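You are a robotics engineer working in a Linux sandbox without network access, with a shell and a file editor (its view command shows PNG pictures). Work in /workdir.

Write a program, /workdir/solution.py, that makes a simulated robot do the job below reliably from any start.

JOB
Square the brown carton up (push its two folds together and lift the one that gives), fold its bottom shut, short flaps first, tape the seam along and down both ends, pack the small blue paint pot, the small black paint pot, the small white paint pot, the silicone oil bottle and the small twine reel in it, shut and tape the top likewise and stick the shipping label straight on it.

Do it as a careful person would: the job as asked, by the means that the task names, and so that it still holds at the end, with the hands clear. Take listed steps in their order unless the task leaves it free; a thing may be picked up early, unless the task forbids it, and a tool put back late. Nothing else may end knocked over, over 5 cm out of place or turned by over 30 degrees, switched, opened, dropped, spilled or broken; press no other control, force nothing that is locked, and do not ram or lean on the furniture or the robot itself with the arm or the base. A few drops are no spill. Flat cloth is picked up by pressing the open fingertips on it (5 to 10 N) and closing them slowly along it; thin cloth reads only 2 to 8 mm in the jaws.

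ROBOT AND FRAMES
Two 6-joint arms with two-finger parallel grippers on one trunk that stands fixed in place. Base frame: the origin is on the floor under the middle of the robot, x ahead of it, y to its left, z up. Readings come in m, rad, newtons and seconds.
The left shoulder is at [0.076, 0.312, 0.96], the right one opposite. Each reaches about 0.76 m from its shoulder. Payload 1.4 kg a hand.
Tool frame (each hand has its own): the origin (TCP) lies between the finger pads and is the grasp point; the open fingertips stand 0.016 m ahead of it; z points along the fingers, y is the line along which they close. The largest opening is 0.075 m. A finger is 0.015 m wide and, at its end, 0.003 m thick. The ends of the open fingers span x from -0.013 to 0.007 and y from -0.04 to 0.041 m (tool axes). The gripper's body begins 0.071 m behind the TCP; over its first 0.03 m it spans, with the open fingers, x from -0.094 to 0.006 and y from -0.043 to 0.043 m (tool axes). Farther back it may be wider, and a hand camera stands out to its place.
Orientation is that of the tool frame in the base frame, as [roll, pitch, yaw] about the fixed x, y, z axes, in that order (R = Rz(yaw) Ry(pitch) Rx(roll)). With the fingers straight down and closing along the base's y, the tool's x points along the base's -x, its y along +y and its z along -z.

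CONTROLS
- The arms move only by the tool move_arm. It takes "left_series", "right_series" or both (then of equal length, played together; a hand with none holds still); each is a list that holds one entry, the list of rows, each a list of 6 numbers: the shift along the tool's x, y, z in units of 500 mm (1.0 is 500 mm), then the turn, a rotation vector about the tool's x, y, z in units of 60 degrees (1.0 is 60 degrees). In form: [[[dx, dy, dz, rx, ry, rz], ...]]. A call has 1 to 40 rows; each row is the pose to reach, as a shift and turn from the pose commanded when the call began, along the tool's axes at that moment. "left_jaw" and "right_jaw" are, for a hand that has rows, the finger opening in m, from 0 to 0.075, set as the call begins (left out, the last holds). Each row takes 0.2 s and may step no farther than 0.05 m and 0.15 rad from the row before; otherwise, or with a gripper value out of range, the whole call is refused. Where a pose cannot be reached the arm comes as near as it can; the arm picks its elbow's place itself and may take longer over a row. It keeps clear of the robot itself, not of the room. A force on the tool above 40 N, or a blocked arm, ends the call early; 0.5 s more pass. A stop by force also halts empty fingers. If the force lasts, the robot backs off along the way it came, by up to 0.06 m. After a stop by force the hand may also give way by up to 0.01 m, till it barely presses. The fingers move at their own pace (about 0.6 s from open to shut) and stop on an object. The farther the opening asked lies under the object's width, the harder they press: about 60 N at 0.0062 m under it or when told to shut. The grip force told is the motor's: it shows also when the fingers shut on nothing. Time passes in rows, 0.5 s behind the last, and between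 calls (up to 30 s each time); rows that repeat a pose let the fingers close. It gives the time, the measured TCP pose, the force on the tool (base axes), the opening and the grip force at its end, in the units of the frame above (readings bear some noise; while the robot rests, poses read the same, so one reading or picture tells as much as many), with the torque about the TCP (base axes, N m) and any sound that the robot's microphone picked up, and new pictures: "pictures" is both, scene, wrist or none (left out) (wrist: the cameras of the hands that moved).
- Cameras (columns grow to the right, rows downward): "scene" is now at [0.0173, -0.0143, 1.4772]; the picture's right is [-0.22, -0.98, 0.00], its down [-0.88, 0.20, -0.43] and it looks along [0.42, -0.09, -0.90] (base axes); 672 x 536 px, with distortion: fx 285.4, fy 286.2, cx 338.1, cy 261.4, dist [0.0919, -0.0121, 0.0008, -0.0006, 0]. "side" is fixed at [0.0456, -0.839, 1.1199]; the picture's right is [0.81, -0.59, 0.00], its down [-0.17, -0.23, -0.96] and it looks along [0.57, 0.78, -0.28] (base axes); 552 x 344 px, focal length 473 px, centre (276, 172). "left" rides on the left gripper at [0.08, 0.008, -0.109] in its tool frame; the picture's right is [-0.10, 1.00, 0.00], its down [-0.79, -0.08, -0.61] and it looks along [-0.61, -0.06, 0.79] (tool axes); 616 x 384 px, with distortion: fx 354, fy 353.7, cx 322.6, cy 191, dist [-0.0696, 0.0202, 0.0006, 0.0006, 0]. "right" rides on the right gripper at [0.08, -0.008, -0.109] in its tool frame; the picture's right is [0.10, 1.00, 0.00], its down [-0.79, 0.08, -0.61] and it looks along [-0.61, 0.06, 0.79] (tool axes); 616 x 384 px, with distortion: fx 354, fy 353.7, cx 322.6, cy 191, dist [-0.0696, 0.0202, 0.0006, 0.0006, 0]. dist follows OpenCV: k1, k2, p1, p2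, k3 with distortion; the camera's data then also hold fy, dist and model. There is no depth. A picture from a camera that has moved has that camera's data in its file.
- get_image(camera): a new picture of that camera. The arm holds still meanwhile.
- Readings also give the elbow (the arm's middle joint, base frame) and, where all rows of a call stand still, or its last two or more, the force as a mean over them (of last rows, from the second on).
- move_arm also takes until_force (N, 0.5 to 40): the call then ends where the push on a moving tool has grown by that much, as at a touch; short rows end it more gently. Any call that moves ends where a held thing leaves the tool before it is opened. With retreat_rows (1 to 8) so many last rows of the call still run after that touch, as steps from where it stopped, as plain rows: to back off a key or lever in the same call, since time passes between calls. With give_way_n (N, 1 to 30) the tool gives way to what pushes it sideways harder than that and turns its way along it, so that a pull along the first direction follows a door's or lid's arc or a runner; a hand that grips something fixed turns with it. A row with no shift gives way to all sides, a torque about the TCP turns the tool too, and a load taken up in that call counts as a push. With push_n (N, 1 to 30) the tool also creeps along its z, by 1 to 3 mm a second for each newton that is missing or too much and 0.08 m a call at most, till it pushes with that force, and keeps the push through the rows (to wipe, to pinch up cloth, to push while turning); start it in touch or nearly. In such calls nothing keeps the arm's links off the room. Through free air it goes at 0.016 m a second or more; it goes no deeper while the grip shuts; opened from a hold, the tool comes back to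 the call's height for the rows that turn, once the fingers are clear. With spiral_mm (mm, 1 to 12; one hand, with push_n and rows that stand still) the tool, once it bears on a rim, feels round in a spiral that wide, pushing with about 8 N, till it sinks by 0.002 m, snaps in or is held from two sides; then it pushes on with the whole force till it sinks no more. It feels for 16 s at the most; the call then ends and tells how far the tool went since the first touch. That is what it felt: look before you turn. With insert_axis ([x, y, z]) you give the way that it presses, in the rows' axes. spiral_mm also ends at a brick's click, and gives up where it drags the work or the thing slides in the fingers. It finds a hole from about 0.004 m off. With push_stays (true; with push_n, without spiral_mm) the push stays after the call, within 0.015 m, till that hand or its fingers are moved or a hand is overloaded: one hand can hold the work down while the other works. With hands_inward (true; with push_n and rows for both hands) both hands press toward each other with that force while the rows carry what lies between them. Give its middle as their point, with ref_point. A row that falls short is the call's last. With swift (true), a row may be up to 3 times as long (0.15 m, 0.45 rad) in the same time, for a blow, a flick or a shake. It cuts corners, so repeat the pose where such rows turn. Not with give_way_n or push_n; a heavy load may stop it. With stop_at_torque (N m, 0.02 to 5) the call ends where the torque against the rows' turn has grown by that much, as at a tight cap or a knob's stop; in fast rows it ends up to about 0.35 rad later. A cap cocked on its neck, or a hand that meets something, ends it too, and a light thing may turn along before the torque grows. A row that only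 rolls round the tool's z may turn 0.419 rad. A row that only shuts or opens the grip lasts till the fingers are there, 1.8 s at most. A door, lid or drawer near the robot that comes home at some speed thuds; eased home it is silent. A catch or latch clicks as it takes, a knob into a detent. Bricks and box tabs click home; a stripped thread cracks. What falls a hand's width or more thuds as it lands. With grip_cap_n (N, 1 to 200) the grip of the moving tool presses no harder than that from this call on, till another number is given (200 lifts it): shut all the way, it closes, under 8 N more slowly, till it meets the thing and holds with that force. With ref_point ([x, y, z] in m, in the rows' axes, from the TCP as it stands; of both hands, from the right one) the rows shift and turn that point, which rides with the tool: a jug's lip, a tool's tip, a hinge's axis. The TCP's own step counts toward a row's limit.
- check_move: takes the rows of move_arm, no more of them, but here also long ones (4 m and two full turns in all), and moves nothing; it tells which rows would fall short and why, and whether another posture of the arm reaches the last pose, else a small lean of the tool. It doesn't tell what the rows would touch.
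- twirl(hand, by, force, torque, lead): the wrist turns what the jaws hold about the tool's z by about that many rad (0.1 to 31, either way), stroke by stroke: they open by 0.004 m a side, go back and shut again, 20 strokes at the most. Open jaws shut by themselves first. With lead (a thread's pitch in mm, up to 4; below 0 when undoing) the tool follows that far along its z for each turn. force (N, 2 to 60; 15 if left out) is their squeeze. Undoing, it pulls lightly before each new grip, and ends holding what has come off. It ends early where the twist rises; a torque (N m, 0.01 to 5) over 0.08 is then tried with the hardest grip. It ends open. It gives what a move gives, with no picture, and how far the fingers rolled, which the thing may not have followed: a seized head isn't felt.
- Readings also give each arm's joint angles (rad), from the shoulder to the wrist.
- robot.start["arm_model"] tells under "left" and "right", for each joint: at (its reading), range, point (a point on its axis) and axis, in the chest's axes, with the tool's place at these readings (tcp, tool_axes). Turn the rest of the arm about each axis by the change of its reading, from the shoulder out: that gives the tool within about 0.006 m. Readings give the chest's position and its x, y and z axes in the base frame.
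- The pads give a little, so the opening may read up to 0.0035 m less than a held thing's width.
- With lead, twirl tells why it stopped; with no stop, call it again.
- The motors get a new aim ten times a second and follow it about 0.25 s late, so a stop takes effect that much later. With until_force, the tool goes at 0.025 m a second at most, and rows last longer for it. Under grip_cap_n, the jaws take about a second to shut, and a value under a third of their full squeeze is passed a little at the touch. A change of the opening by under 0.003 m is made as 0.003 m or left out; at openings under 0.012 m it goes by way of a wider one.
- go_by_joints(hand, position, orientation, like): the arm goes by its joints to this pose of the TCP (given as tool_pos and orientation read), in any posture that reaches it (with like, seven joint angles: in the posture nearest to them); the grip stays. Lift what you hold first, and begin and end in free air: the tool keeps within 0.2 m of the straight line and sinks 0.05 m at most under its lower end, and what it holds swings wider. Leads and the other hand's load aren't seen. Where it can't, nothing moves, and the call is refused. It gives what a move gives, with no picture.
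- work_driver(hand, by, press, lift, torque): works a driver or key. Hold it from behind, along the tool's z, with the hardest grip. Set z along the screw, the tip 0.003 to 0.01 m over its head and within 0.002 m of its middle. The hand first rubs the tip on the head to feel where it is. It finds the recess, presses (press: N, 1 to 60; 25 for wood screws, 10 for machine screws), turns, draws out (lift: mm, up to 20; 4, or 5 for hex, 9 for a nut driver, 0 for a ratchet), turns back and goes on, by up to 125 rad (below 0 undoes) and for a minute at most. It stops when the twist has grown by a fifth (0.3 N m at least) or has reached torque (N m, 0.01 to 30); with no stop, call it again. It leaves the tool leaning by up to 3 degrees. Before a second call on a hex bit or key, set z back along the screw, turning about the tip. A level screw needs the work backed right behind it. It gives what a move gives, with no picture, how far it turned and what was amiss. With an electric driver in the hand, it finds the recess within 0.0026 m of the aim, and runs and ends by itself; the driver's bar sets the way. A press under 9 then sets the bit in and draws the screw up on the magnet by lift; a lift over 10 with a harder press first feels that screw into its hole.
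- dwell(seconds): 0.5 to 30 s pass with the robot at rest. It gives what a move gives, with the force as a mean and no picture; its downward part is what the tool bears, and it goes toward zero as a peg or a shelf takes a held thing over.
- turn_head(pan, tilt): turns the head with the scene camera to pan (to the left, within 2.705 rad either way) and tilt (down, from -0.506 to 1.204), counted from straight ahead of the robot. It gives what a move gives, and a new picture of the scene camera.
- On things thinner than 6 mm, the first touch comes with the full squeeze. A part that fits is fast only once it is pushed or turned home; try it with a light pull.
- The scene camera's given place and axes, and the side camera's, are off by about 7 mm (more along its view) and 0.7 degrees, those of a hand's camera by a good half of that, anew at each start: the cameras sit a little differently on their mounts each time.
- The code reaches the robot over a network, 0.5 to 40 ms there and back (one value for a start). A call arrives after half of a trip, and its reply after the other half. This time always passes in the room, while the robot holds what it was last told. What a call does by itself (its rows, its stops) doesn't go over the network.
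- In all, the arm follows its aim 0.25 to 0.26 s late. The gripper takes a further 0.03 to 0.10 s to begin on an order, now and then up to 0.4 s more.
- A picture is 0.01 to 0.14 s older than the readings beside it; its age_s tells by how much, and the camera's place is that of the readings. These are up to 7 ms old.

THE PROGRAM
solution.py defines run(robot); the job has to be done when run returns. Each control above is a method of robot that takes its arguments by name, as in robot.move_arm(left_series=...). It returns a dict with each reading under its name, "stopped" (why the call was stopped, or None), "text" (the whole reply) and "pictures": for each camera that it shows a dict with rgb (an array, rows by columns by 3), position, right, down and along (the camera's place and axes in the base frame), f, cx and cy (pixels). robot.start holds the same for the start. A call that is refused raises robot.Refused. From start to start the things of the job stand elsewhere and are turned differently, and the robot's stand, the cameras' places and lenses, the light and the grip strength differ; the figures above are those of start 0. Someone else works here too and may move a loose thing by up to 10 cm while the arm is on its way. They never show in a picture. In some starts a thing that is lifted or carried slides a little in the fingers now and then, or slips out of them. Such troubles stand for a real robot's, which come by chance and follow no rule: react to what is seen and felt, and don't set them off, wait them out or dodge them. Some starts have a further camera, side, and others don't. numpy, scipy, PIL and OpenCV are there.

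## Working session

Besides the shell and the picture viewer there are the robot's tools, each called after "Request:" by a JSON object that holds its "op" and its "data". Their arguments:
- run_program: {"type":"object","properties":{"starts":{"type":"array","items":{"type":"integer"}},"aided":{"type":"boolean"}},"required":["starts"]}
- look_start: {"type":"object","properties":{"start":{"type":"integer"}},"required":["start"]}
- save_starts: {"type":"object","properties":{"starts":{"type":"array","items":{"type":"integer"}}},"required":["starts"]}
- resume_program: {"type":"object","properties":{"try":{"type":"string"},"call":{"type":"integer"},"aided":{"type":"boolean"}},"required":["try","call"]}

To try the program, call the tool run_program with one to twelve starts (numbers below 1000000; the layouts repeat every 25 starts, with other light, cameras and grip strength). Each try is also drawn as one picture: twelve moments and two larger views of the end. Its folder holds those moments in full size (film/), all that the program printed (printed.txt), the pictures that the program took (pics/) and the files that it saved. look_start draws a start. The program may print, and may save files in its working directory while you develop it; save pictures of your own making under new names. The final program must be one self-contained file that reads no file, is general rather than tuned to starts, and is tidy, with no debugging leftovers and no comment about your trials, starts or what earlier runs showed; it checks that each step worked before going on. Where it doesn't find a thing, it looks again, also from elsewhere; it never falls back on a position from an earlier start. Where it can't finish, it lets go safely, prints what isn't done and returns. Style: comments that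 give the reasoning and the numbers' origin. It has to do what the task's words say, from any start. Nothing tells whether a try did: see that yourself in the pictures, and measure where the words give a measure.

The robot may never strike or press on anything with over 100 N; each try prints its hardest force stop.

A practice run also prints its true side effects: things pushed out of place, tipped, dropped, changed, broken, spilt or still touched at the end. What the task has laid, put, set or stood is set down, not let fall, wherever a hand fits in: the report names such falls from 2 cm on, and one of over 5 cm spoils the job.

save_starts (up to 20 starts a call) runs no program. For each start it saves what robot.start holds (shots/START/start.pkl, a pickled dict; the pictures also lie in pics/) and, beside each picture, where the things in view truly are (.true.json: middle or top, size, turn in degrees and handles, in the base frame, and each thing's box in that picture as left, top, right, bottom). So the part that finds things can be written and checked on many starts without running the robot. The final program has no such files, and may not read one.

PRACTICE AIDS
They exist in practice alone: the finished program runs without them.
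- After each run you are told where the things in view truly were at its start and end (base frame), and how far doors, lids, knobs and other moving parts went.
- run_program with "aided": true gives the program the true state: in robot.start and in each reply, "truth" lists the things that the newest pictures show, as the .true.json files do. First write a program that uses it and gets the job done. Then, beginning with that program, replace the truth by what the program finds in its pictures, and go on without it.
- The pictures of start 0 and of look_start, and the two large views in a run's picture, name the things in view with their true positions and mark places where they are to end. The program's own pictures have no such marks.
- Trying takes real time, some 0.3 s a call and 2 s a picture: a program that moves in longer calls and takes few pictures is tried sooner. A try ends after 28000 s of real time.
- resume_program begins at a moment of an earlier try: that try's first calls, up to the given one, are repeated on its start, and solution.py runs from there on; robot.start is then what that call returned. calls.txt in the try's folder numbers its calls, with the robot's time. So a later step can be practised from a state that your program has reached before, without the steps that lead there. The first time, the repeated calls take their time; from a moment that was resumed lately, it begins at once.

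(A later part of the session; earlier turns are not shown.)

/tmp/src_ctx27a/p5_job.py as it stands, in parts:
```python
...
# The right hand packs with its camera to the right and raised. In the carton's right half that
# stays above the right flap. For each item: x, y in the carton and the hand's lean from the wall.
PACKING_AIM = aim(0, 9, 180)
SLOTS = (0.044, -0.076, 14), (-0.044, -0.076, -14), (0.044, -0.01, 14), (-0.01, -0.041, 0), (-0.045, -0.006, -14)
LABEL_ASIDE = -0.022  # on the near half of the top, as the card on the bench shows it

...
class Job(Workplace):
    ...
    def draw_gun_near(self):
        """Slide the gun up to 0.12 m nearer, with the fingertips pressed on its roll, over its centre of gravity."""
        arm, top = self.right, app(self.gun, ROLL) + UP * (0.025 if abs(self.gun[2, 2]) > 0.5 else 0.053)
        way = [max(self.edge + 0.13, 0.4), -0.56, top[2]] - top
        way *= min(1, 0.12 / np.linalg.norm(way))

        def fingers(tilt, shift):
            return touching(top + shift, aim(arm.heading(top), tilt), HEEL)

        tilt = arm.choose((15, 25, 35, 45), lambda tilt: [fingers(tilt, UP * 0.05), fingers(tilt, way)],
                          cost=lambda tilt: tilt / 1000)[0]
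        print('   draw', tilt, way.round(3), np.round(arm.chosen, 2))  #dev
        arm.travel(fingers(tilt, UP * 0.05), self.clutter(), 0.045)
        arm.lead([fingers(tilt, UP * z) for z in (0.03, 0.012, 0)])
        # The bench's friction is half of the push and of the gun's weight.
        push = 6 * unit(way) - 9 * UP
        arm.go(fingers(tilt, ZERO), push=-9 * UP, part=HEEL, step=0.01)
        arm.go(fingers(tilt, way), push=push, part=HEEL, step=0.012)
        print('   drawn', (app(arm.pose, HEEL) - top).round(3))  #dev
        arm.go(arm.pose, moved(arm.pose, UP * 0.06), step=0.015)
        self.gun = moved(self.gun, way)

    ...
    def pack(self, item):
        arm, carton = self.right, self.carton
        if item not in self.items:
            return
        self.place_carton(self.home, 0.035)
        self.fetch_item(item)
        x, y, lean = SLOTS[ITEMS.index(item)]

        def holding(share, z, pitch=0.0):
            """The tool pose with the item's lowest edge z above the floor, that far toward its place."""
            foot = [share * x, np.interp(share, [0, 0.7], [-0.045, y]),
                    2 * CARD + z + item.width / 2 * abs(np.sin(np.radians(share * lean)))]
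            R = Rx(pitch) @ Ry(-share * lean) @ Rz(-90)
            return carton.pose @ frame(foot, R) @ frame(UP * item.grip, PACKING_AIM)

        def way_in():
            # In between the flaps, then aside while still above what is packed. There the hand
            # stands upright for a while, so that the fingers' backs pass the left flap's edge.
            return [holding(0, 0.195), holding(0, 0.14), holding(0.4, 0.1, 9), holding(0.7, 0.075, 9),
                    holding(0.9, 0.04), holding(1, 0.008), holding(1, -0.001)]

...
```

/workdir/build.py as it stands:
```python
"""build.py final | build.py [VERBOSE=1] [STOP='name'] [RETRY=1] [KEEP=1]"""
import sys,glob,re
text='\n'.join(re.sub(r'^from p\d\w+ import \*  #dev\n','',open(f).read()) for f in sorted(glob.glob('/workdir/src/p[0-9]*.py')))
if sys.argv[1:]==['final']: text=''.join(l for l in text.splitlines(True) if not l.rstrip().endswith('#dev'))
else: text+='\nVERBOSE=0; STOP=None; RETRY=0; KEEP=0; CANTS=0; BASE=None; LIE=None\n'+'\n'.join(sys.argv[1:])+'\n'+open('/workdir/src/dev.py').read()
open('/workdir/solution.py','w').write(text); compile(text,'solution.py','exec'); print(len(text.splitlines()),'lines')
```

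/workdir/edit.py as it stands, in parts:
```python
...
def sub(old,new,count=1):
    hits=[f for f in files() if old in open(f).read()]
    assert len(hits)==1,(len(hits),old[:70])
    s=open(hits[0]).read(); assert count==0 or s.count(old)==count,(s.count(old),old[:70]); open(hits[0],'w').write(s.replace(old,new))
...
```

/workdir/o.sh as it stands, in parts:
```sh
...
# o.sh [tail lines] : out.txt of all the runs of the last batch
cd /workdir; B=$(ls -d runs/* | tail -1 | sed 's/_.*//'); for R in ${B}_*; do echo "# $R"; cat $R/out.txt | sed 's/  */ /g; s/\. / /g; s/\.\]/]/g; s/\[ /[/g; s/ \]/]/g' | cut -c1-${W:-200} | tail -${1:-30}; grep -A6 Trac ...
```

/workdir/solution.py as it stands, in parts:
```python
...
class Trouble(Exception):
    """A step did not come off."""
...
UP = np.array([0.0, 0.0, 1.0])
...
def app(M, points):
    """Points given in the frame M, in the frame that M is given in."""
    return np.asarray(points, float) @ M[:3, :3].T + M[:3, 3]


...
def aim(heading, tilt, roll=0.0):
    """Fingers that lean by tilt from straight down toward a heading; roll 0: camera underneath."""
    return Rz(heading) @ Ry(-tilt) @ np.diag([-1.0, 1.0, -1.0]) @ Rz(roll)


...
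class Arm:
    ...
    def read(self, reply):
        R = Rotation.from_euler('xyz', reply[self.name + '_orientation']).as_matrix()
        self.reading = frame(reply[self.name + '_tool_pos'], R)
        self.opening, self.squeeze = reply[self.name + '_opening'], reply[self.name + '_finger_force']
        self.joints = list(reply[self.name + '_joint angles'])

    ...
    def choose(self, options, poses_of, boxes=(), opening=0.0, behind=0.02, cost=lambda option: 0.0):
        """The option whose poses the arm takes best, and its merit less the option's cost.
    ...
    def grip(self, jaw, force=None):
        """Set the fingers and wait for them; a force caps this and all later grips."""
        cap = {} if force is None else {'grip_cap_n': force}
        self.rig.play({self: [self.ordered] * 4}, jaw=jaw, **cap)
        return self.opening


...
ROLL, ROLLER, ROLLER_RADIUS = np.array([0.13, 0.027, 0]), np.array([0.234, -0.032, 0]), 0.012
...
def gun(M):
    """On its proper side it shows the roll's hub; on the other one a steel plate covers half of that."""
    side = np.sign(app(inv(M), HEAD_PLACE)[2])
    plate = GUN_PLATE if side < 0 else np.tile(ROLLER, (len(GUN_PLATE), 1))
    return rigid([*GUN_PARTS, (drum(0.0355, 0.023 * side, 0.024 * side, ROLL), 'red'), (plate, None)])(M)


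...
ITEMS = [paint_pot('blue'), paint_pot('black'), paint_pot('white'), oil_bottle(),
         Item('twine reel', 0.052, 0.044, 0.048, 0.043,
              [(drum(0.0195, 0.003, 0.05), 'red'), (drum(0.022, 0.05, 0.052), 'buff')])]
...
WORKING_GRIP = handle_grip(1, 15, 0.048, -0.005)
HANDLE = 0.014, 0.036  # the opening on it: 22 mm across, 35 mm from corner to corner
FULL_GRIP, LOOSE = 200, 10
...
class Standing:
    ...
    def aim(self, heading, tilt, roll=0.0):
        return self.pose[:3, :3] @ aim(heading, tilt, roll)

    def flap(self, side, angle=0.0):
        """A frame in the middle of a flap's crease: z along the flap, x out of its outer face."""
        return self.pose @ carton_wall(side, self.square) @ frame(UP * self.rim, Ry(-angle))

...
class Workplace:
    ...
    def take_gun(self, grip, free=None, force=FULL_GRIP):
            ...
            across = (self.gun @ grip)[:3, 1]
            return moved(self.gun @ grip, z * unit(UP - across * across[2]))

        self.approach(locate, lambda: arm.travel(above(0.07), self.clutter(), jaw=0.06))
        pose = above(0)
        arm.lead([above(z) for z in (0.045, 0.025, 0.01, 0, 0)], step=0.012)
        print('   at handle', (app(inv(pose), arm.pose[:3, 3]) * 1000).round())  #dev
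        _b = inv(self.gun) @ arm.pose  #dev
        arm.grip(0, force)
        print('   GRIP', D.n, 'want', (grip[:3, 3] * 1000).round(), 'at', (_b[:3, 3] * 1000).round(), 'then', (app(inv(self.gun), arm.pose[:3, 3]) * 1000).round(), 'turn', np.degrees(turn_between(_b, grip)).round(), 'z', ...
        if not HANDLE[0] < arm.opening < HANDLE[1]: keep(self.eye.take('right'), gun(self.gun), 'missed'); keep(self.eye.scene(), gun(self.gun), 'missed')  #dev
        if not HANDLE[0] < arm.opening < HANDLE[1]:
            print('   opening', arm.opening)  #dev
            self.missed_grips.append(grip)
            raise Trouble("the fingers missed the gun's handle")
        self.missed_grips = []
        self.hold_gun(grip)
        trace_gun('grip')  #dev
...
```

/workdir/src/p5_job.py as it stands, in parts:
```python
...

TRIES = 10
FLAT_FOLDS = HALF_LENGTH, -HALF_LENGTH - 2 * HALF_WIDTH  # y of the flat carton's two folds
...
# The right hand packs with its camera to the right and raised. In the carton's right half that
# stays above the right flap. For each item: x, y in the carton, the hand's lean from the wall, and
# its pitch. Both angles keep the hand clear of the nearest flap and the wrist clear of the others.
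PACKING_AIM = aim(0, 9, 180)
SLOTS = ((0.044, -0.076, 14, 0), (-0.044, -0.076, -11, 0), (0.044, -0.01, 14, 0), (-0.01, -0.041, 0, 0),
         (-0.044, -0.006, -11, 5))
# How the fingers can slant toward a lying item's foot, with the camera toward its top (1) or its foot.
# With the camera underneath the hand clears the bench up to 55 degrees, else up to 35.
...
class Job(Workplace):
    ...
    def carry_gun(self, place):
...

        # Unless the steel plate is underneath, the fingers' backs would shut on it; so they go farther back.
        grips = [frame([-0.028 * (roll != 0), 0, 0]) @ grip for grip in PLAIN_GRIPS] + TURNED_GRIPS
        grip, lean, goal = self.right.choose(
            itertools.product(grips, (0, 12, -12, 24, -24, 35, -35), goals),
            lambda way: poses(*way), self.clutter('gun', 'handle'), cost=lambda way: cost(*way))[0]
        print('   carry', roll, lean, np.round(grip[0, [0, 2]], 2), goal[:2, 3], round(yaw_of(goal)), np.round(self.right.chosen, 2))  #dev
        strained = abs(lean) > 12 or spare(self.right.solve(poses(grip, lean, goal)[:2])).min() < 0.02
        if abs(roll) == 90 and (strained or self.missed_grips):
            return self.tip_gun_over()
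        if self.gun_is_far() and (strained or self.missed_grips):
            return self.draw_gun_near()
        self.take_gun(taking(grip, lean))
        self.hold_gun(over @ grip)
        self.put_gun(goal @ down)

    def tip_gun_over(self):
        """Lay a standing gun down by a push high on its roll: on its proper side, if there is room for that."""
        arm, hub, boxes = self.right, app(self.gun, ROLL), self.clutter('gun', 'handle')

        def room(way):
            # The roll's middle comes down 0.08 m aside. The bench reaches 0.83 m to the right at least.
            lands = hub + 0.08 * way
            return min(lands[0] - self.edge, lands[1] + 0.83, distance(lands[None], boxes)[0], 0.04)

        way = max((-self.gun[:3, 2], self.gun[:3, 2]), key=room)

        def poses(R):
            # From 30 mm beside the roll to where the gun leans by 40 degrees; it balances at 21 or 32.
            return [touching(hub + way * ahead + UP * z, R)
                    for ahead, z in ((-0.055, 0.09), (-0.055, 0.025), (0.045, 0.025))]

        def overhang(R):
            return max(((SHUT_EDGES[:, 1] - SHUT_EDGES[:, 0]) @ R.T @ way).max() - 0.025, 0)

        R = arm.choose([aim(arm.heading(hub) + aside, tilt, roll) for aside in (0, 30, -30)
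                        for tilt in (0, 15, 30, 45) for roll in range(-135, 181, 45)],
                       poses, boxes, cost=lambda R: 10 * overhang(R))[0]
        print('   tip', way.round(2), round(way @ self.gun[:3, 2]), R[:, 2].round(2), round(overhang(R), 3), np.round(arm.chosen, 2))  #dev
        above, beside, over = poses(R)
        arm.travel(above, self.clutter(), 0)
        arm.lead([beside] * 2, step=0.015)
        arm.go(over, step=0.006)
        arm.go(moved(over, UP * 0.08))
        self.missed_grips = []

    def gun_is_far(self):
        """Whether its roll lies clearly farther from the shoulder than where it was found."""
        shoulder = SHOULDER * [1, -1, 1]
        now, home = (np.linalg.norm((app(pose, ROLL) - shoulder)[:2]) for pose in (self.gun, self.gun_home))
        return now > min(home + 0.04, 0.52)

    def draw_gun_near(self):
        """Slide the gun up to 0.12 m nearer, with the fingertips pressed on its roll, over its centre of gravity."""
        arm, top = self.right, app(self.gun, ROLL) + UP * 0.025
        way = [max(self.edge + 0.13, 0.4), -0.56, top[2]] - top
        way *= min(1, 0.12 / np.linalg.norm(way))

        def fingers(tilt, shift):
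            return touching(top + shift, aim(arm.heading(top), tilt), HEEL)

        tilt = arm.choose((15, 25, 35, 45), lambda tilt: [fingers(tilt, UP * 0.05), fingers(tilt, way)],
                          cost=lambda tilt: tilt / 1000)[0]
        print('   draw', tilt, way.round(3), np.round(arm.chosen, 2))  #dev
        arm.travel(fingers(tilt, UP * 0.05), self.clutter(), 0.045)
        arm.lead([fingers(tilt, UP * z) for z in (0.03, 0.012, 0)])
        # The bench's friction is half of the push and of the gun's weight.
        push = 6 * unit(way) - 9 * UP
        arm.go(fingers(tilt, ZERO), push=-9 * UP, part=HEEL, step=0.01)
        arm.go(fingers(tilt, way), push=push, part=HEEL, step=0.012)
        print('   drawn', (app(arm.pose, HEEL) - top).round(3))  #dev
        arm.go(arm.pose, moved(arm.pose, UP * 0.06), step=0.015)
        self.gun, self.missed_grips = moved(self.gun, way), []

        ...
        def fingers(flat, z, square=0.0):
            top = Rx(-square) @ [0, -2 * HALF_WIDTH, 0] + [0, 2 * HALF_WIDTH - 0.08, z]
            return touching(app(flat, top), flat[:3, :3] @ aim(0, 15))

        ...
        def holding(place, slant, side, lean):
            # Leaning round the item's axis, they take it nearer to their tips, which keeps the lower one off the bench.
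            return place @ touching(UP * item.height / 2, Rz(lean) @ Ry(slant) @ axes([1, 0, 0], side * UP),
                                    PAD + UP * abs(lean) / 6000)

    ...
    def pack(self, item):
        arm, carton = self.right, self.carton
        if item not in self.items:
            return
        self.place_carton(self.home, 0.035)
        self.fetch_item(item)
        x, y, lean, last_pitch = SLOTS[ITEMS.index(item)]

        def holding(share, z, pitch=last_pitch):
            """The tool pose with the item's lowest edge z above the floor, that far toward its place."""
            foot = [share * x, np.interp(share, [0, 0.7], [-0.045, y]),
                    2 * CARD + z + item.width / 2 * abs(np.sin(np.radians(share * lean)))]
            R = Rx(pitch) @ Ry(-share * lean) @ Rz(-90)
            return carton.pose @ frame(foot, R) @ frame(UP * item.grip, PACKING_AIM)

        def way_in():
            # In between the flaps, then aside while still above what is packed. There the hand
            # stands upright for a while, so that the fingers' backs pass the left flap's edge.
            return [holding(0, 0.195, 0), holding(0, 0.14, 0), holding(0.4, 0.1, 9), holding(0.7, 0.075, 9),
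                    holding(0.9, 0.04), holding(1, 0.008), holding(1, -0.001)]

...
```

```bash
cd /workdir; for s in 150 152 155 157 158 160 163 164 166 169; do echo "#### $s"; grep -E "Could|GRIP|carry|draw |  up |  tip|stand [lr]|^==|STAND|STOOD|GAVE" runs/149_start$s/out.txt | sed 's/a move ended early: //; s/; the commanded pose.*//; s/ turn \[.* o / o /' | cut -c1-150 | awk '!seen[$0]++' | head -48; done
```

```text
#### 150
== 0 t0 (0s) find the things
== 37 t74 (86s) fake
== 37 t74 (86s) stand gun
   carry 0 0 [-0.98  0.21] [ 0.3  -0.73] 5 [0.36 0.11]
   GRIP 48 want [25.  0. -2.] at [25.  1. -2.] then [25.  0. -3.] o 21.8 60.2 F [-1.9, 2.0, 1.3]
STAND [ 0.472 -0.723  0.786] 77 -0.0
   GRIP 66 want [25.  0. -2.] at [25.  0. -0.] then [24. -0.  0.] o 21.8 59.6 F [1.1, -3.2, 3.5]
STOOD [ 0.34 -0.94  0.  ]
== 77 t141 (313s) fetch gun
   carry 90 -24 [ 0.91 -0.41] [ 0.555 -0.427] -94 [0.14 0.08]
   tip [ 0.98 -0.21 -0.  ] -1 [ 0.22 -0.14 -0.97] 0 [0.45 0.15]
   carry 90 -24 [-0.81  0.59] [ 0.442 -0.578] -4 [0.27 0.11]
   tip [ 0.73 -0.69 -0.  ] -1 [ 0.43 -0.26 -0.87] 0 [0.49 0.14]
   carry 90 -12 [-0.81  0.59] [ 0.442 -0.578] -4 [0.27 0.11]
   GRIP 104 want [-3.  0. -0.] at [-2. -0. -1.] then [-1. -1. -4.] o 37.3 60.0 F [1.5, -2.0, 2.2]
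Could not fetch gun: the fingers missed the gun's handle.
FAILED 106 ['fetch_gun:3142', 'move_gun:1974', 'carry_gun:1856', 'take_gun:1592']
   carry 90 -12 [-0.98  0.21] [ 0.45  -0.509] -34 [0.15 0.12]
   tip [ 0.46 -0.89 -0.  ] -1 [ 0.59 -0.39 -0.71] 0 [0.5  0.14]
   carry 90 0 [-0.81  0.59] [ 0.442 -0.578] -4 [0.27 0.12]
   GRIP 130 want [-3.  2. -0.] at [-4.  5.  1.] then [-4.  6.  2.] o 34.0 59.9 F [0.6, -2.3, 3.1]
   GRIP 149 want [25.  0. -2.] at [24. -0. -3.] then [25. -0. -3.] o 21.8 59.8 F [-2.1, 1.3, 0.4]
== 158 t420 (1089s) stand gun
STAND [ 0.435 -0.769  0.786] 77 -0.0
   GRIP 168 want [25.  0. -2.] at [26. -1. -2.] then [27. -1. -2.] o 21.8 59.9 F [-0.7, -0.3, 2.5]
   tip [ 0.99 -0.12 -0.  ] 1 [ 0.19 -0.17 -0.97] 0 [0.24 0.12]
== 184 t492 (1249s) fetch gun
   carry 0 -35 [-0.98  0.21] [ 0.3  -0.73] 5 [0.36 0.11]
   draw 45 [-0.078  0.091  0.   ] [0.63 0.14]
   carry 0 -12 [-0.98  0.21] [ 0.3  -0.73] 5 [0.36 0.11]
   GRIP 205 want [25. -0. -0.] at [27. -2.  1.] then [27. -1.  6.] o 22.1 59.6 F [-1.2, 1.0, 3.3]
== 214 t568 (1395s) fake
== 214 t568 (1395s) topple 3
== 224 t583 (1401s) stand 3
   stand left (35, -1, 0) -0.38 [0.45 0.03 0.74] [0. 0. 1.] [0.934 0.017]
Could not stand 3: the fingers missed the oil bottle.
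   stand left (40, 1, 0) 0.0 [0.45  0.045 0.74 ] [0. 0. 1.] [0.132 0.026]
== 287 t725 (1556s) DONE
#### 152
== 0 t0 (0s) find the things
== 37 t85 (87s) fake
== 37 t85 (87s) stand gun
   carry 0 0 [-0.81  0.59] [ 0.28 -0.77] 10 [0.4 0.1]
   GRIP 48 want [25.  0. -2.] at [24.  2. -6.] then [25.  1. -6.] o 21.6 49.9 F [-1.1, 1.2, -0.4]
STAND [ 0.45  -0.773  0.786] 77 -0.01
   GRIP 66 want [25.  0. -2.] at [26.  3. -9.] then [ 25.   3. -11.] o 21.6 50.1 F [1.1, -1.5, 0.6]
STOOD [0. 0. 1.]
== 77 t155 (315s) fetch gun
   carry 0 -35 [-0.91  0.41] [ 0.28 -0.77] 10 [0.23 0.11]
   draw 35 [-0.025  0.117  0.   ] [0.13 0.13]
   carry 0 0 [-0.91  0.41] [ 0.28 -0.77] 10 [0.23 0.11]
   GRIP 97 want [25.  0. -2.] at [27. -0. -2.] then [27. -0. -3.] o 21.6 50.4 F [-1.1, 1.1, 0.3]
== 106 t258 (520s) stand gun
STAND [ 0.471 -0.765  0.786] 87 -0.0
   GRIP 116 want [25.  0. -2.] at [ 24.   3. -10.] then [26. -1. -1.] o 21.6 50.1 F [-0.9, -0.9, 1.5]
STOOD [ 0.34 -0.94  0.  ]
== 127 t290 (719s) fetch gun
   carry 90 -35 [ 0.91 -0.41] [ 0.623 -0.542] -121 [0.1  0.06]
   tip [ 1.   -0.07 -0.  ] -1 [ 0.2  -0.17 -0.97] 0 [0.43 0.11]
   carry 90 -35 [-1.  0.] [ 0.492 -0.567] -61 [0.15 0.05]
   tip [ 0.92 -0.39 -0.  ] -1 [ 0.4  -0.3  -0.87] 0 [0.47 0.1 ]
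   carry 90 -35 [-1.  0.] [ 0.492 -0.567] -61 [0.3  0.05]
   tip [ 0.75 -0.66 -0.  ] -1 [ 0.57 -0.42 -0.71] 0 [0.45 0.1 ]
   carry 90 -35 [-0.91  0.41] [ 0.454 -0.624] -31 [0.41 0.08]
   tip [-0.53  0.85  0.  ] 1 [ 0.56 -0.43 -0.71] 0.033 [-0.39  0.08]
   carry 90 -35 [-0.91  0.41] [ 0.454 -0.624] -31 [0.42 0.08]
   tip [ 0.74 -0.67 -0.  ] -1 [ 0.58 -0.41 -0.71] 0 [0.56 0.1 ]
   carry 90 -24 [-0.81  0.59] [ 0.454 -0.624] -31 [0.2  0.09]
   tip [ 0.49 -0.87 -0.  ] -1 [ 0.57 -0.42 -0.71] 0 [-0.26  0.07]
   carry 0 -35 [-0.81  0.59] [ 0.28 -0.77] 10 [-0.46  0.1 ]
   draw 45 [-0.082  0.087  0.   ] [-1.    0.11]
Could not fetch gun: the gun does not get to its place.
   carry 0 -35 [-0.81  0.59] [ 0.28 -0.77] 10 [-0.47  0.1 ]
   draw 45 [-0.082  0.087  0.   ] [-1.01  0.11]
   draw 45 [-0.083  0.087  0.   ] [-0.97  0.11]
   carry 0 -35 [-0.81  0.59] [ 0.28 -0.77] 10 [-0.48  0.1 ]
   draw 45 [-0.083  0.087  0.   ] [-0.96  0.11]
   draw 45 [-0.083  0.087  0.   ] [-0.95  0.11]
Could not fetch gun: stopped in row 13 (right hand): the force on the tool passed its limit at 40 N (the readings are from after the stop)
FAILED 251 ['fetch_gun:3142', 'move_gun:1974', 'carry_gun:1855', 'draw_gun_near:1913', 'go:447', 'play:523']
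FAILED 262 ['fetch_gun:3142', 'move_gun:1974', 'carry_gun:1855', 'draw_gun_near:1913', 'go:447', 'play:523']
   carry 0 -35 [-0.81  0.59] [ 0.28 -0.77] 10 [-0.49  0.1 ]
   draw 45 [-0.083  0.087  0.   ] [-0.94  0.11]
FAILED 273 ['fetch_gun:3142', 'move_gun:1974', 'carry_gun:1855', 'draw_gun_near:1913', 'go:447', 'play:523']
   draw 45 [-0.083  0.087  0.   ] [-0.93  0.11]
   draw 45 [-0.083  0.086  0.   ] [-0.92  0.11]
   draw 45 [-0.083  0.086  0.   ] [-0.91  0.11]
#### 155
== 0 t0 (0s) find the things
== 37 t86 (95s) fake
== 37 t86 (95s) stand gun
   carry 0 0 [-1.  0.] [ 0.22 -0.75] 0 [0.16 0.08]
   GRIP 48 want [25.  0. -2.] at [28. -2.  1.] then [28. -2.  0.] o 21.7 52.0 F [1.2, 0.1, 0.5]
STAND [ 0.425 -0.75   0.786] 84 -0.0
   GRIP 66 want [25.  0. -2.] at [24.  1.  5.] then [25.  0.  2.] o 22.0 51.6 F [-0.4, 0.7, 6.3]
STOOD [ 0.34 -0.94  0.  ]
== 77 t154 (315s) fetch gun
   carry 90 -24 [ 0.91 -0.41] [ 0.576 -0.462] -122 [0.35 0.06]
   tip [ 1.   -0.09 -0.  ] -1 [ 0.2  -0.17 -0.97] 0 [0.63 0.1 ]
   carry 90 -24 [ 0.91 -0.41] [ 0.576 -0.462] -122 [0.27 0.06]
   tip [ 0.98 -0.2  -0.  ] -1 [ 0.2  -0.16 -0.97] 0 [0.55 0.1 ]
   carry 90 -24 [-0.98  0.21] [ 0.406 -0.541] -32 [0.37 0.05]
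   tip [ 0.77 -0.64 -0.  ] -1 [ 0.41 -0.29 -0.87] 0 [0.57 0.09]
   carry 90 -24 [-0.98  0.21] [ 0.406 -0.541] -32 [0.48 0.05]
   tip [ 0.55 -0.83 -0.  ] -1 [ 0.57 -0.41 -0.71] 0 [0.54 0.1 ]
   carry 90 -12 [-0.91  0.41] [ 0.406 -0.541] -32 [0.28 0.05]
   GRIP 120 want [-3.  0. -0.] at [-3.  3. -0.] then [-0.  1. -4.] o 33.8 51.7 F [1.8, -1.7, 0.9]
   carry 0 0 [-0.81  0.59] [ 0.22 -0.75] 0 [0.73 0.02]
Could not fetch gun: it does not stay in its place.
FAILED 138 ['fetch_gun:3142', 'move_gun:1974', 'carry_gun:1856', 'take_gun:1581', 'approach:1384']
   GRIP 153 want [25.  0. -2.] at [25.  1. -2.] then [26.  1. -2.] o 22.0 52.0 F [0.1, 0.2, 2.5]
== 162 t470 (1249s) stand gun
STAND [ 0.493 -0.672  0.786] 106 -0.0
   GRIP 172 want [25.  0. -2.] at [24.  1.  5.] then [25. -1.  2.] o 22.0 52.1 F [0.9, -1.2, 6.9]
STOOD [0.1  0.99 0.  ]
== 183 t502 (1379s) fetch gun
   carry -90 0 [ 0.91 -0.41] [ 0.22 -0.75] 0 [-0.09  0.08]
   GRIP 195 want [25. -2. -0.] at [26. 19.  5.] then [26. 19.  5.] o 34.6 51.9 F [-0.8, -1.4, 12.1]
   up (1, 0, 0.05, 0) -0.02 [0.2 0.1]
   GRIP 217 want [-38.   0.   2.] at [-37.  -1.   3.] then [-37.   1.   6.] o 22.4 7.3 F [0.1, 0.6, 0.6]
   carry 0 0 [-1.  0.] [ 0.22 -0.75] 0 [0.15 0.08]
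   GRIP 238 want [25.  0. -2.] at [24.  1. -2.] then [24.  0. -2.] o 21.7 51.9 F [-1.0, 1.0, 2.0]
== 247 t659 (1561s) fake
== 247 t659 (1561s) topple 2
== 257 t673 (1568s) stand 2
== 283 t731 (1629s) DONE
#### 157
== 0 t0 (0s) find the things
== 37 t89 (100s) fake
== 37 t89 (100s) stand gun
   carry 0 0 [-0.91  0.41] [ 0.26 -0.77] 0 [0.33 0.1 ]
   GRIP 48 want [25.  0. -2.] at [26. -0. -4.] then [26. -1. -4.] o 21.7 55.0 F [-2.6, 1.7, 1.0]
STAND [ 0.488 -0.713  0.786] 91 -0.0
   GRIP 66 want [25.  0. -2.] at [26. -2.  1.] then [26. -2. -0.] o 21.7 55.1 F [0.0, -2.4, -1.0]
STOOD [0. 0. 1.]
== 77 t158 (328s) fetch gun
   carry 0 -35 [-0.91  0.41] [ 0.26 -0.77] 0 [0.12 0.1 ]
   draw 35 [-0.093  0.075  0.   ] [0.63 0.14]
   carry 0 -12 [0.98 0.21] [ 0.26 -0.77] 0 [0.16 0.1 ]
   GRIP 96 want [25. -0. -0.] at [27.  1.  3.] then [26.  1.  6.] o 22.1 55.1 F [-2.7, 0.9, 5.6]
== 105 t230 (361s) stand gun
STAND [ 0.464 -0.759  0.786] 76 -0.0
   GRIP 115 want [25.  0. -2.] at [26.  1. -1.] then [27. -2. -2.] o 21.7 54.4 F [-0.6, -1.6, 3.4]
== 126 t262 (547s) fetch gun
   carry 0 -35 [-0.98  0.21] [ 0.26 -0.77] 0 [0.05 0.11]
   draw 35 [-0.078  0.092  0.   ] [0.46 0.13]
   carry 0 -12 [1. 0.] [ 0.26 -0.77] 0 [0.1 0.1]
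   GRIP 145 want [25. -0. -0.] at [25. -1.  2.] then [24. -1.  6.] o 22.1 55.3 F [0.1, 0.2, 3.7]
== 154 t334 (581s) fake
== 154 t334 (581s) topple 3
== 164 t348 (588s) stand 3
   stand left (0, -1, 0) -0.2 [ 0.383 -0.057  0.756] [0.688 0.726 0.   ] [0.448 0.017]
   stand left (40, 1, 0) -0.02 [ 0.438 -0.075  0.74 ] [0. 0. 1.] [0.146 0.018]
== 224 t491 (756s) DONE
#### 158
== 0 t0 (0s) find the things
== 37 t84 (99s) fake
== 37 t84 (99s) stand gun
   carry 0 0 [-1.  0.] [ 0.22 -0.77] 10 [0.21 0.08]
   GRIP 48 want [25.  0. -2.] at [25.  1. -3.] then [25.  0. -3.] o 21.8 50.1 F [1.0, 1.2, 1.1]
STAND [ 0.489 -0.788  0.786] 100 -0.0
   GRIP 66 want [25.  0. -2.] at [24.  3. -7.] then [24.  3. -8.] o 21.8 50.1 F [-2.2, 3.2, 0.6]
Could not stand gun: the tape gun is not to be seen.
GAVE UP
#### 160
== 0 t0 (0s) find the things
== 37 t84 (87s) fake
== 37 t84 (87s) stand gun
   carry 0 0 [-1.  0.] [ 0.22 -0.77] 15 [0.2  0.11]
   GRIP 48 want [25.  0. -2.] at [26.  1. -3.] then [26.  1. -3.] o 21.8 49.8 F [-0.3, -0.7, 1.4]
STAND [ 0.414 -0.765  0.786] 83 -0.0
   GRIP 68 want [25.  0. -2.] at [26. -1. -3.] then [26. -6. -5.] o 21.8 50.3 F [-0.7, 1.0, -0.1]
STOOD [0.1  0.99 0.  ]
   tip [1.   0.02 0.  ] -1 [ 0.18 -0.18 -0.97] 0 [0.52 0.12]
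== 84 t191 (296s) fetch gun
   carry 90 -35 [-1.  0.] [ 0.37  -0.402] -30 [0.1  0.07]
   tip [ 0.89 -0.45 -0.  ] -1 [ 0.37 -0.33 -0.87] 0 [0.49 0.13]
Could not fetch gun: the tape gun is not to be seen.
GAVE UP
#### 163
== 0 t0 (0s) find the things
== 37 t76 (82s) fake
== 37 t76 (82s) stand gun
   carry 0 0 [-1.  0.] [ 0.22 -0.75] 0 [0.17 0.05]
   GRIP 48 want [25.  0. -2.] at [23. -1. -3.] then [24.  0. -4.] o 21.8 51.9 F [-0.2, -0.5, 1.9]
STAND [ 0.403 -0.746  0.786] 67 -0.0
   GRIP 66 want [25.  0. -2.] at [26.  0.  0.] then [25. -1. -1.] o 21.8 51.6 F [-0.8, 0.4, 2.9]
STOOD [ 0.34 -0.94  0.  ]
   tip [-0.94  0.35  0.  ] -1 [ 0.09 -0.24 -0.97] 0 [0.3  0.11]
== 82 t186 (270s) fetch gun
   carry -90 -12 [ 0.98 -0.21] [ 0.22 -0.75] 0 [0.   0.12]
   tip [-0.92 -0.38 -0.  ] -1 [ 0.  0. -1.] 0 [0.17 0.13]
   carry 90 0 [ 0.91 -0.41] [ 0.428 -0.37 ] -71 [-0.44  0.04]
   tip [ 0.7   0.71 -0.  ] -1 [ 0.  0. -1.] 0 [0.13 0.11]
   carry 0 -12 [ 0.98 -0.21] [ 0.22 -0.75] 0 [0.08 0.1 ]
   GRIP 110 want [25. -0. -0.] at [26. -0.  0.] then [23.  1.  5.] o 21.8 51.7 F [0.6, -1.5, 4.1]
== 119 t335 (808s) stand gun
STAND [ 0.415 -0.768  0.786] 78 -0.0
   GRIP 129 want [25.  0. -2.] at [25.  0. -4.] then [25. -0. -4.] o 21.8 51.8 F [0.5, -0.3, 2.1]
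== 140 t366 (957s) fetch gun
   carry 90 -35 [ 0.91 -0.41] [ 0.494 -0.352] -101 [0.42 0.05]
   tip [ 0.99 -0.1  -0.  ] -1 [ 0.19 -0.18 -0.97] 0 [0.4  0.12]
   carry 90 -35 [ 0.91 -0.41] [ 0.494 -0.352] -101 [0.46 0.05]
   tip [ 0.96 -0.27 -0.  ] -1 [ 0.2  -0.17 -0.97] 0 [0.12 0.12]
   carry 90 -35 [-0.98  0.21] [ 0.363 -0.486] -11 [0.12 0.06]
   tip [ 0.76 -0.65 -0.  ] -1 [ 0.4  -0.3  -0.87] 0 [0.22 0.09]
   tip [ 0.58 -0.82 -0.  ] -1 [ 0.56 -0.43 -0.71] 0 [0.25 0.1 ]
   carry 90 -24 [-0.91  0.41] [ 0.363 -0.486] -11 [0.24 0.06]
   tip [-0.32  0.95  0.  ] 1 [ 0.55 -0.45 -0.71] 0.023 [-0.51  0.08]
   up (1, 24, 0, -20) -1.05 [-0.55  0.12]
   carry 180 -12 [-0.91  0.41] [ 0.363 -0.486] -11 [0.14 0.05]
   GRIP 191 want [-3.  0.  0.] at [-3. -1. -0.] then [-3. -0. -1.] o 22.3 51.6 F [-0.6, 0.5, 2.1]
   up (-1, 0, 0, 0) 0.0 [0.52 0.09]
   GRIP 210 want [-38.   0.   2.] at [-39.   0.   3.] then [-39.   0.   3.] o 22.1 12.5 F [0.6, 0.5, 0.5]
Could not fetch gun: the gun does not get to its place.
   carry 0 0 [-1.  0.] [ 0.22 -0.75] 0 [0.17 0.11]
   GRIP 234 want [25.  0. -2.] at [25.  2. -4.] then [25.  0. -4.] o 21.8 51.6 F [-0.3, 0.1, 0.7]
== 243 t725 (1708s) fake
== 243 t725 (1708s) topple 4
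== 253 t741 (1714s) stand 4
== 275 t789 (1745s) DONE
#### 164
== 0 t0 (0s) find the things
== 37 t79 (71s) fake
== 37 t79 (71s) stand gun
   carry 0 0 [-0.98  0.21] [ 0.28 -0.75] 5 [0.27 0.03]
   GRIP 48 want [25.  0. -2.] at [24.  0. -4.] then [25.  0. -5.] o 21.8 51.9 F [-0.6, 1.0, 1.5]
STAND [ 0.489 -0.692  0.786] 92 -0.0
   GRIP 66 want [25.  0. -2.] at [26.  3. -5.] then [27.  1. -5.] o 21.8 51.9 F [-1.0, 2.0, 0.8]
STOOD [0. 0. 1.]
== 77 t146 (227s) fetch gun
   carry 0 -35 [-0.98  0.21] [ 0.28 -0.75] 5 [0.19 0.11]
   draw 25 [-0.074  0.049  0.   ] [0.34 0.14]
   carry 0 -12 [-0.98  0.21] [ 0.28 -0.75] 5 [0.13 0.11]
   GRIP 97 want [25. -0. -0.] at [25. -2.  2.] then [25.  1.  5.] o 22.1 51.7 F [0.7, -1.7, 4.5]
== 106 t221 (275s) stand gun
STAND [ 0.42  -0.73   0.786] 85 -0.0
   GRIP 116 want [25.  0. -2.] at [26.  1. -8.] then [24.  3. -8.] o 21.6 51.8 F [-1.2, 2.5, 0.0]
== 127 t254 (463s) fetch gun
   carry 0 -35 [ 0.91 -0.41] [ 0.28 -0.75] 5 [-0.35  0.1 ]
   draw 35 [-0.054  0.1    0.   ] [0.7  0.13]
   carry 0 -12 [ 0.98 -0.21] [ 0.28 -0.75] 5 [0.04 0.11]
   GRIP 148 want [25. -0. -0.] at [25. -0.  2.] then [21. -2.  7.] o 21.8 51.1 F [-2.5, 1.0, 3.3]
== 157 t356 (680s) fake
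== 157 t356 (680s) topple 0
== 167 t373 (687s) stand 0
== 189 t420 (761s) DONE
#### 166
== 0 t0 (0s) find the things
== 37 t87 (101s) fake
== 37 t87 (101s) stand gun
   carry 0 0 [-1.  0.] [ 0.22 -0.75] 0 [0.18 0.11]
   GRIP 48 want [25.  0. -2.] at [24.  0. -3.] then [24.  1. -3.] o 21.9 51.9 F [-0.7, 0.6, 1.3]
STAND [ 0.447 -0.772  0.786] 83 -0.0
   GRIP 66 want [25.  0. -2.] at [25.  1. -5.] then [25.  1. -5.] o 21.9 52.8 F [0.3, -0.8, 1.8]
STOOD [ 0.34 -0.94  0.  ]
   tip [-0.99  0.14  0.  ] -1 [ 0.37 -0.33 -0.87] 0 [0.59 0.13]
== 82 t201 (345s) fetch gun
   carry -90 0 [ 0.91 -0.41] [ 0.22 -0.75] 0 [-0.09  0.12]
   GRIP 98 want [25. -2. -0.] at [20. 16.  1.] then [24. 14.  2.] o 34.3 51.9 F [-1.0, 1.4, 12.2]
   up (1, 0, 0.05, 0) -0.02 [0.13 0.1 ]
   GRIP 118 want [-38.   0.   2.] at [-37.  -1.   4.] then [-36.   1.   6.] o 22.1 6.3 F [0.0, -0.1, 0.6]
   GRIP 139 want [25.  0. -2.] at [25.  0. -4.] then [25.  0. -4.] o 21.9 52.1 F [-1.6, 0.1, 1.0]
== 148 t369 (799s) stand gun
STAND [ 0.382 -0.591  0.786] 13 -0.0
   GRIP 158 want [25.  0. -2.] at [25.  0. -7.] then [25. -0. -8.] o 21.9 51.9 F [0.9, -1.9, 1.0]
== 169 t404 (964s) fetch gun
   carry 90 0 [-0.81  0.59] [ 0.37 -0.51] 3 [0.27 0.12]
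   GRIP 180 want [-3.  2. -0.] at [-3.  2. -1.] then [-4.  2.  1.] o 33.8 52.2 F [-1.5, 1.5, 0.5]
   GRIP 199 want [25.  0. -2.] at [25. -0. -3.] then [25. -0. -3.] o 21.9 52.0 F [-0.7, 0.8, 2.0]
== 208 t514 (1173s) fake
== 208 t514 (1173s) topple 0
== 218 t526 (1179s) stand 0
== 240 t566 (1233s) DONE
#### 169
== 0 t0 (0s) find the things
== 37 t81 (86s) fake
== 37 t81 (86s) stand gun
   carry 0 0 [-0.98  0.21] [ 0.3  -0.73] 15 [0.27 0.11]
   GRIP 48 want [25.  0. -2.] at [25. -0. -4.] then [24.  0. -5.] o 21.8 56.6 F [0.8, -1.9, 3.0]
STAND [ 0.427 -0.776  0.786] 71 -0.0
   GRIP 66 want [25.  0. -2.] at [26.  0. -3.] then [26. -0. -3.] o 21.8 57.4 F [0.5, -1.7, 3.0]
STOOD [ 0.34 -0.94  0.  ]
== 77 t149 (278s) fetch gun
   carry 90 -35 [ 0.91 -0.41] [ 0.53  -0.549] -121 [0.41 0.07]
   tip [ 0.98 -0.21 -0.  ] -1 [ 0.19 -0.18 -0.97] 0 [0.38 0.12]
   carry 90 -35 [-0.91  0.41] [ 0.361 -0.63 ] -31 [0.29 0.09]
   tip [ 0.79 -0.62 -0.  ] -1 [ 0.39 -0.31 -0.87] 0 [0.47 0.1 ]
   carry 90 -24 [-0.91  0.41] [ 0.361 -0.63 ] -31 [0.21 0.09]
   tip [ 0.56 -0.83 -0.  ] -1 [ 0.55 -0.45 -0.71] 0 [0.43 0.11]
   carry 0 -35 [-0.81  0.59] [ 0.3  -0.73] 15 [-0.21  0.11]
   draw 45 [-0.085  0.085  0.   ] [-0.65  0.13]
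   carry 0 -35 [-0.81  0.59] [ 0.3  -0.73] 15 [-0.11  0.11]
   draw 45 [-0.085  0.084  0.   ] [-0.6   0.13]
   carry 0 -24 [-0.91  0.41] [ 0.3  -0.73] 15 [0.35 0.11]
   draw 45 [-0.082  0.088  0.   ] [0.27 0.13]
   carry 0 0 [-0.91  0.41] [ 0.3  -0.73] 15 [0.41 0.11]
   GRIP 142 want [25.  0. -2.] at [26.  0. -2.] then [26. -1. -3.] o 21.8 57.3 F [0.1, 0.3, 2.2]
== 151 t494 (1344s) stand gun
STAND [ 0.454 -0.686  0.786] 102 -0.0
   GRIP 161 want [25.  0. -2.] at [25.  1. -3.] then [23.  3. -3.] o 21.8 56.7 F [-1.7, 1.8, 0.6]
STOOD [0.1  0.99 0.  ]
== 172 t526 (1464s) fetch gun
   carry -90 0 [ 0.91 -0.41] [ 0.384 -0.76 ] 29 [0.2  0.08]
   tip [-0.95 -0.31 -0.  ] -1 [ 0.  0. -1.] 0 [0.17 0.08]
   up (1, -24, 0.1, 40) -0.88 [-0.39  0.12]
   carry 180 0 [ 0.98 -0.21] [ 0.462 -0.544] -91 [-0.01  0.02]
   GRIP 191 want [25.  0.  2.] at [26.  0.  4.] then [25. -0.  4.] o 21.8 57.2 F [-1.2, 0.9, 1.8]
   up (-1, 0, 0, 20) -0.02 [0.17 0.13]
   GRIP 209 want [-38.  -0.   2.] at [-40.   3.   2.] then [-39.   3.   2.] o 22.1 11.1 F [1.2, -2.0, 1.6]
   carry 0 0 [-0.98  0.21] [ 0.3  -0.73] 15 [0.31 0.11]
   GRIP 230 want [25.  0. -2.] at [24.  2. -5.] then [25.  2. -5.] o 21.8 57.8 F [-1.9, 1.8, 1.1]
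== 239 t696 (1647s) fake
== 239 t696 (1647s) topple 2
== 249 t712 (1653s) stand 2
== 273 t757 (1685s) DONE
```

```bash
cd /workdir && cat > /tmp/e.py <<'EOF'
from edit import *
import re
s=open('src/p5_job.py').read()
a=s.index("    def tip_gun_over(self):"); b=s.index("    def gun_is_far(self):")
open('src/p5_job.py','w').write(s[:a]+s[b:])
EOF
PYTHONPATH=. python /tmp/e.py && cat > /tmp/e.py <<'EOF'
from edit import *
sub("""        if abs(roll) == 90 and (strained or self.missed_grips):
            return self.tip_gun_over()
""","")
sub("""app(self.gun, ROLL) + UP * 0.025""","""app(self.gun, ROLL) + UP * (0.025 if abs(self.gun[2, 2]) > 0.5 else 0.053)""")
sub("HANDLE = 0.014, 0.036  # the opening on it: 22 mm across, 35 mm from corner to corner",
    "HANDLE = 0.014, 0.043  # the opening on it: it is 22 by 34 mm, and 41 mm from corner to corner")
sub("""        tilt = arm.choose((15, 25, 35, 45), lambda tilt: [fingers(tilt, UP * 0.05), fingers(tilt, way)],
                          cost=lambda tilt: tilt / 1000)[0]
""","""        tilt, merit = arm.choose((15, 25, 35, 45), lambda tilt: [fingers(tilt, UP * 0.05), fingers(tilt, way)],
                                 cost=lambda tilt: tilt / 1000)
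        if merit < -1.3:
            raise Trouble("the gun lies beyond the hand's reach")
""")
sub("TRIES = 10","TRIES = 8")
sub("""# stays above the right flap. For each item: x, y in the carton, the hand's lean from the wall, and
# its pitch. Both angles keep the hand clear of the nearest flap and the wrist clear of the others.
PACKING_AIM = aim(0, 9, 180)
SLOTS = ((0.044, -0.076, 14, 0), (-0.044, -0.076, -11, 0), (0.044, -0.01, 14, 0), (-0.01, -0.041, 0, 0),
         (-0.044, -0.006, -11, 5))
""","""# stays above the right flap. For each item: x, y in the carton and the hand's lean from the wall.
PACKING_AIM = aim(0, 9, 180)
SLOTS = (0.044, -0.076, 14), (-0.044, -0.076, -14), (0.044, -0.01, 14), (-0.01, -0.041, 0), (-0.045, -0.006, -14)
""")
sub("x, y, lean, last_pitch = SLOTS[ITEMS.index(item)]","x, y, lean = SLOTS[ITEMS.index(item)]")
sub("def holding(share, z, pitch=last_pitch):","def holding(share, z, pitch=0.0):")
sub("return [holding(0, 0.195, 0), holding(0, 0.14, 0), holding(0.4, 0.1, 9)","return [holding(0, 0.195), holding(0, 0.14), holding(0.4, 0.1, 9)")
sub("""        arm.grip(0, force)
        print('   GRIP'""","""        arm.grip(0, force)
        print('   GRIP'""")
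EOF
PYTHONPATH=. python /tmp/e.py; python build.py final; awk 'length>120' solution.py | wc -l; grep -c '#dev\|tip_gun' solution.py; diff runs/147_start204/solution.py solution.py; sed -n '/== 214 t568 .* topple/,$p' runs/149_start150/out.txt | cut -c1-130 | head -24
```

```text
2844 lines
0
0
1199c1199
< HANDLE = 0.014, 0.036  # the opening on it: 22 mm across, 35 mm from corner to corner
---
> HANDLE = 0.014, 0.043  # the opening on it: it is 22 by 34 mm, and 41 mm from corner to corner
1290a1291
>         self.missed_grips = []
1565c1566,1568
<         if not HANDLE[0] < arm.grip(0, force) < HANDLE[1]:
---
>         arm.grip(0, force)
>         if not HANDLE[0] < arm.opening < HANDLE[1]:
>             self.missed_grips.append(grip)
1566a1570
>         self.missed_grips = []
1648c1652
< TRIES = 6
---
> TRIES = 8
1655a1660,1662
> # How the fingers can slant toward a lying item's foot, with the camera toward its top (1) or its foot.
> # With the camera underneath the hand clears the bench up to 55 degrees, else up to 35.
> SLANTINGS = ((55, 1), (40, 1), (35, -1), (20, 1), (15, -1), (0, 1), (0, -1), (-15, 1), (-20, -1), (-35, 1), (-40, -1))
1804c1811,1812
<             return abs(lean) / 100 + apart(goal, place) + np.linalg.norm(turn_between(goal, place)) / 10
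---
>             missed = sum(np.allclose(taking(grip, lean), each) for each in self.missed_grips)
>             return abs(lean) / 100 + apart(goal, place) + np.linalg.norm(turn_between(goal, place)) / 10 + missed / 4
1806,1807c1814,1815
<         # Where it stands, the backs of the fingers would shut on its steel plate, so they take it farther back.
<         grips = [frame([-0.022 * (abs(roll) == 90), 0, 0]) @ grip for grip in PLAIN_GRIPS] + TURNED_GRIPS
---
>         # Unless the steel plate is underneath, the fingers' backs would shut on it; so they go farther back.
>         grips = [frame([-0.028 * (roll != 0), 0, 0]) @ grip for grip in PLAIN_GRIPS] + TURNED_GRIPS
1811c1819,1820
<         if self.gun_is_far() and (abs(lean) > 12 or spare(self.right.solve(poses(grip, lean, goal)[:2])).min() < 0.02):
---
>         strained = abs(lean) > 12 or spare(self.right.solve(poses(grip, lean, goal)[:2])).min() < 0.02
>         if self.gun_is_far() and (strained or self.missed_grips):
1832,1833c1841,1844
<         tilt = arm.choose((15, 25, 35, 45), lambda tilt: [fingers(tilt, UP * 0.05), fingers(tilt, way)],
<                           cost=lambda tilt: tilt / 1000)[0]
---
>         tilt, merit = arm.choose((15, 25, 35, 45), lambda tilt: [fingers(tilt, UP * 0.05), fingers(tilt, way)],
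>                                  cost=lambda tilt: tilt / 1000)
>         if merit < -1.3:
>             raise Trouble("the gun lies beyond the hand's reach")
1841c1852
<         self.gun = moved(self.gun, way)
---
>         self.gun, self.missed_grips = moved(self.gun, way), []
1889c1900
<             if moves == 5:
---
>             if moves == 7:
1893c1904
<             elif not self.turn_gun_over():
---
>             elif self.missed_grips or not self.turn_gun_over():
2428c2439
<         If neither hand can slant that way, it is only laid down with its foot away from the hand.
---
>         If neither hand can slant that way, it is only laid down elsewhere, best with its foot away from the hand.
2432,2433c2443,2446
<         def holding(place, slant, side):
<             return place @ touching(UP * item.height / 2, Ry(slant) @ axes([1, 0, 0], side * UP), PAD)
---
>         def holding(place, slant, side, lean):
>             # Leaning round the item's axis, they take it nearer to their tips, which keeps the lower one off the bench.
>             return place @ touching(UP * item.height / 2, Rz(lean) @ Ry(slant) @ axes([1, 0, 0], side * UP),
>                                     PAD + UP * abs(lean) / 6000)
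2438,2446c2451,2464
<         # With the camera underneath (side 1) the hand clears the bench up to 55 degrees, else up to 35.
<         ways = {arm: arm.choose(((55, 1), (35, -1), (0, 1), (0, -1), (15, -1), (-15, 1)), lambda way: poses(start, way),
<                                 boxes, ITEM_JAW, cost=lambda way: 0.2 * (way[0] < 35)) for arm in self.rig.arms}
<         arm = max(ways, key=lambda arm: ways[arm][1])
<         way = ways[arm][0]
<         goals = [foot @ frame(R=Rz(arm.heading(foot[:3, 3]) + by)) @ (item.lying if way[0] < 35 else frame())
<                  for foot in places for by in range(-60, 61, 20)]
<         goal, merit = arm.choose(goals, lambda goal: poses(goal, way), boxes, ITEM_JAW,
<                                  cost=lambda goal: self.carrying_cost(start, goal))
---
>         def taking(arm):
>             return arm.choose([(*slanting, lean) for slanting in SLANTINGS for lean in range(-33, 34, 11)],
>                               lambda way: poses(start, way), boxes, ITEM_JAW,
>                               cost=lambda way: 0.2 * (way[0] < 35) + max(-way[0], 0) / 500 + abs(way[2]) / 250)
> 
>         arm, (way, merit) = max(((arm, taking(arm)) for arm in self.rig.arms), key=lambda pair: pair[1][1])
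>         if merit < -1:
>             raise Trouble(f'neither hand can get at the {item.name}')
>         attitude, turns = (frame(), 60) if way[0] >= 35 else (item.lying, 180)
>         # It is round, so it can be put down turned about its axis, which takes the lean out.
>         goals = [(foot @ frame(R=Rz(arm.heading(foot[:3, 3]) + by)) @ attitude @ frame(R=Rz(-way[2])), by)
>                  for foot in places for by in range(-turns, turns + 1, 30)]
>         goal = arm.choose(goals, lambda goal: poses(goal[0], way), boxes, ITEM_JAW,
>                           cost=lambda goal: self.carrying_cost(start, goal[0]) + max(abs(goal[1]) - 30, 0) / 500)[0][0]
2449c2467
<         self.items[item] = goal
---
>         self.items[item] = goal @ frame(R=Rz(way[2]))
2475c2493
<             if moves == 3:
---
>             if moves == 4:
== 214 t568 (1395s) topple 3
   215 see oil bottle [0.406 0.222] 0 0.91 0.67 1.6 e [-7. 13.] 0 
== 224 t583 (1401s) stand 3
   225 UNSURE oil bottle [0.406 0.222] 0 0.00 -0.01 10.0 e [-30. -43.] 90 
   226 see oil bottle [0.431 0.293] -112 0.68 0.77 2.7 e [-17.   0.] 90 lying -112 -26.0 
   attitude 1.82 2.48 [0.9 0.9 1.3 2.  1.9 1.2 1.1 0.8 1.1 1.1 0.9 1.4 2.5 2.3 1.3 1.  0.9 0.9]
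   228 see oil bottle [0.406 0.243] 64 0.86 0.83 1.9 e [-17.   5.] 90 lying 64 -26.0 
   stand left (35, -1, 0) -0.38 [0.45 0.03 0.74] [0. 0. 1.] [0.934 0.017]
   grasp left [0.934 0.017]
    236 at l [-45.  -3.  13.] o70 F[-3.  0. 17.]
    237 settled l [-46.  -4.  10.] o70 F[-2.  2. 26.]
    238 settled l [-46.  -5.  11.] o70 F[-4.  2. 25.]
    239 settled l [-46.  -4.  12.] o70 F[-5.  2. 24.]
Could not stand 3: the fingers missed the oil bottle.
FAILED 240 ['<lambda>:3144', 'stand2:3129', 'stand:3116', 'stand_item:2575', 'take_item:2507']
    heard 242 thud
   245 see oil bottle [0.4   0.319] 173 0.87 0.69 1.7 e [-6.  7.] 90 lying 173 74.0 
   attitude 1.34 2.22 [2.2 1.6 1.  0.9 1.1 1.  1.  1.3 1.8 2.1 1.7 1.  0.7 0.8 0.9 0.6 1.3 1.9]
   247 see oil bottle [0.404 0.325] -179 0.84 0.78 1.7 e [-2.  9.] 90 lying -179 74.0 
   249 see oil bottle [0.404 0.324] 177 0.87 0.86 1.6 e [-2.  9.] 90 lying 177 74.0 
   250 see oil bottle [0.403 0.323] 174 0.88 0.68 1.7 e [-3. 10.] 90 lying 174 74.0 
   attitude 1.24 2.2 [2.2 1.6 1.  0.8 1.  1.  1.  1.3 1.8 2.  1.6 1.  0.8 0.8 0.9 1.  1.3 1.9]
   252 see oil bottle [0.404 0.325] -179 0.79 0.78 1.6 e [-2.  8.] 90 lying -179 74.0 
   stand left (40, 1, 0) 0.0 [0.45  0.045 0.74 ] [0. 0. 1.] [0.132 0.026]
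```

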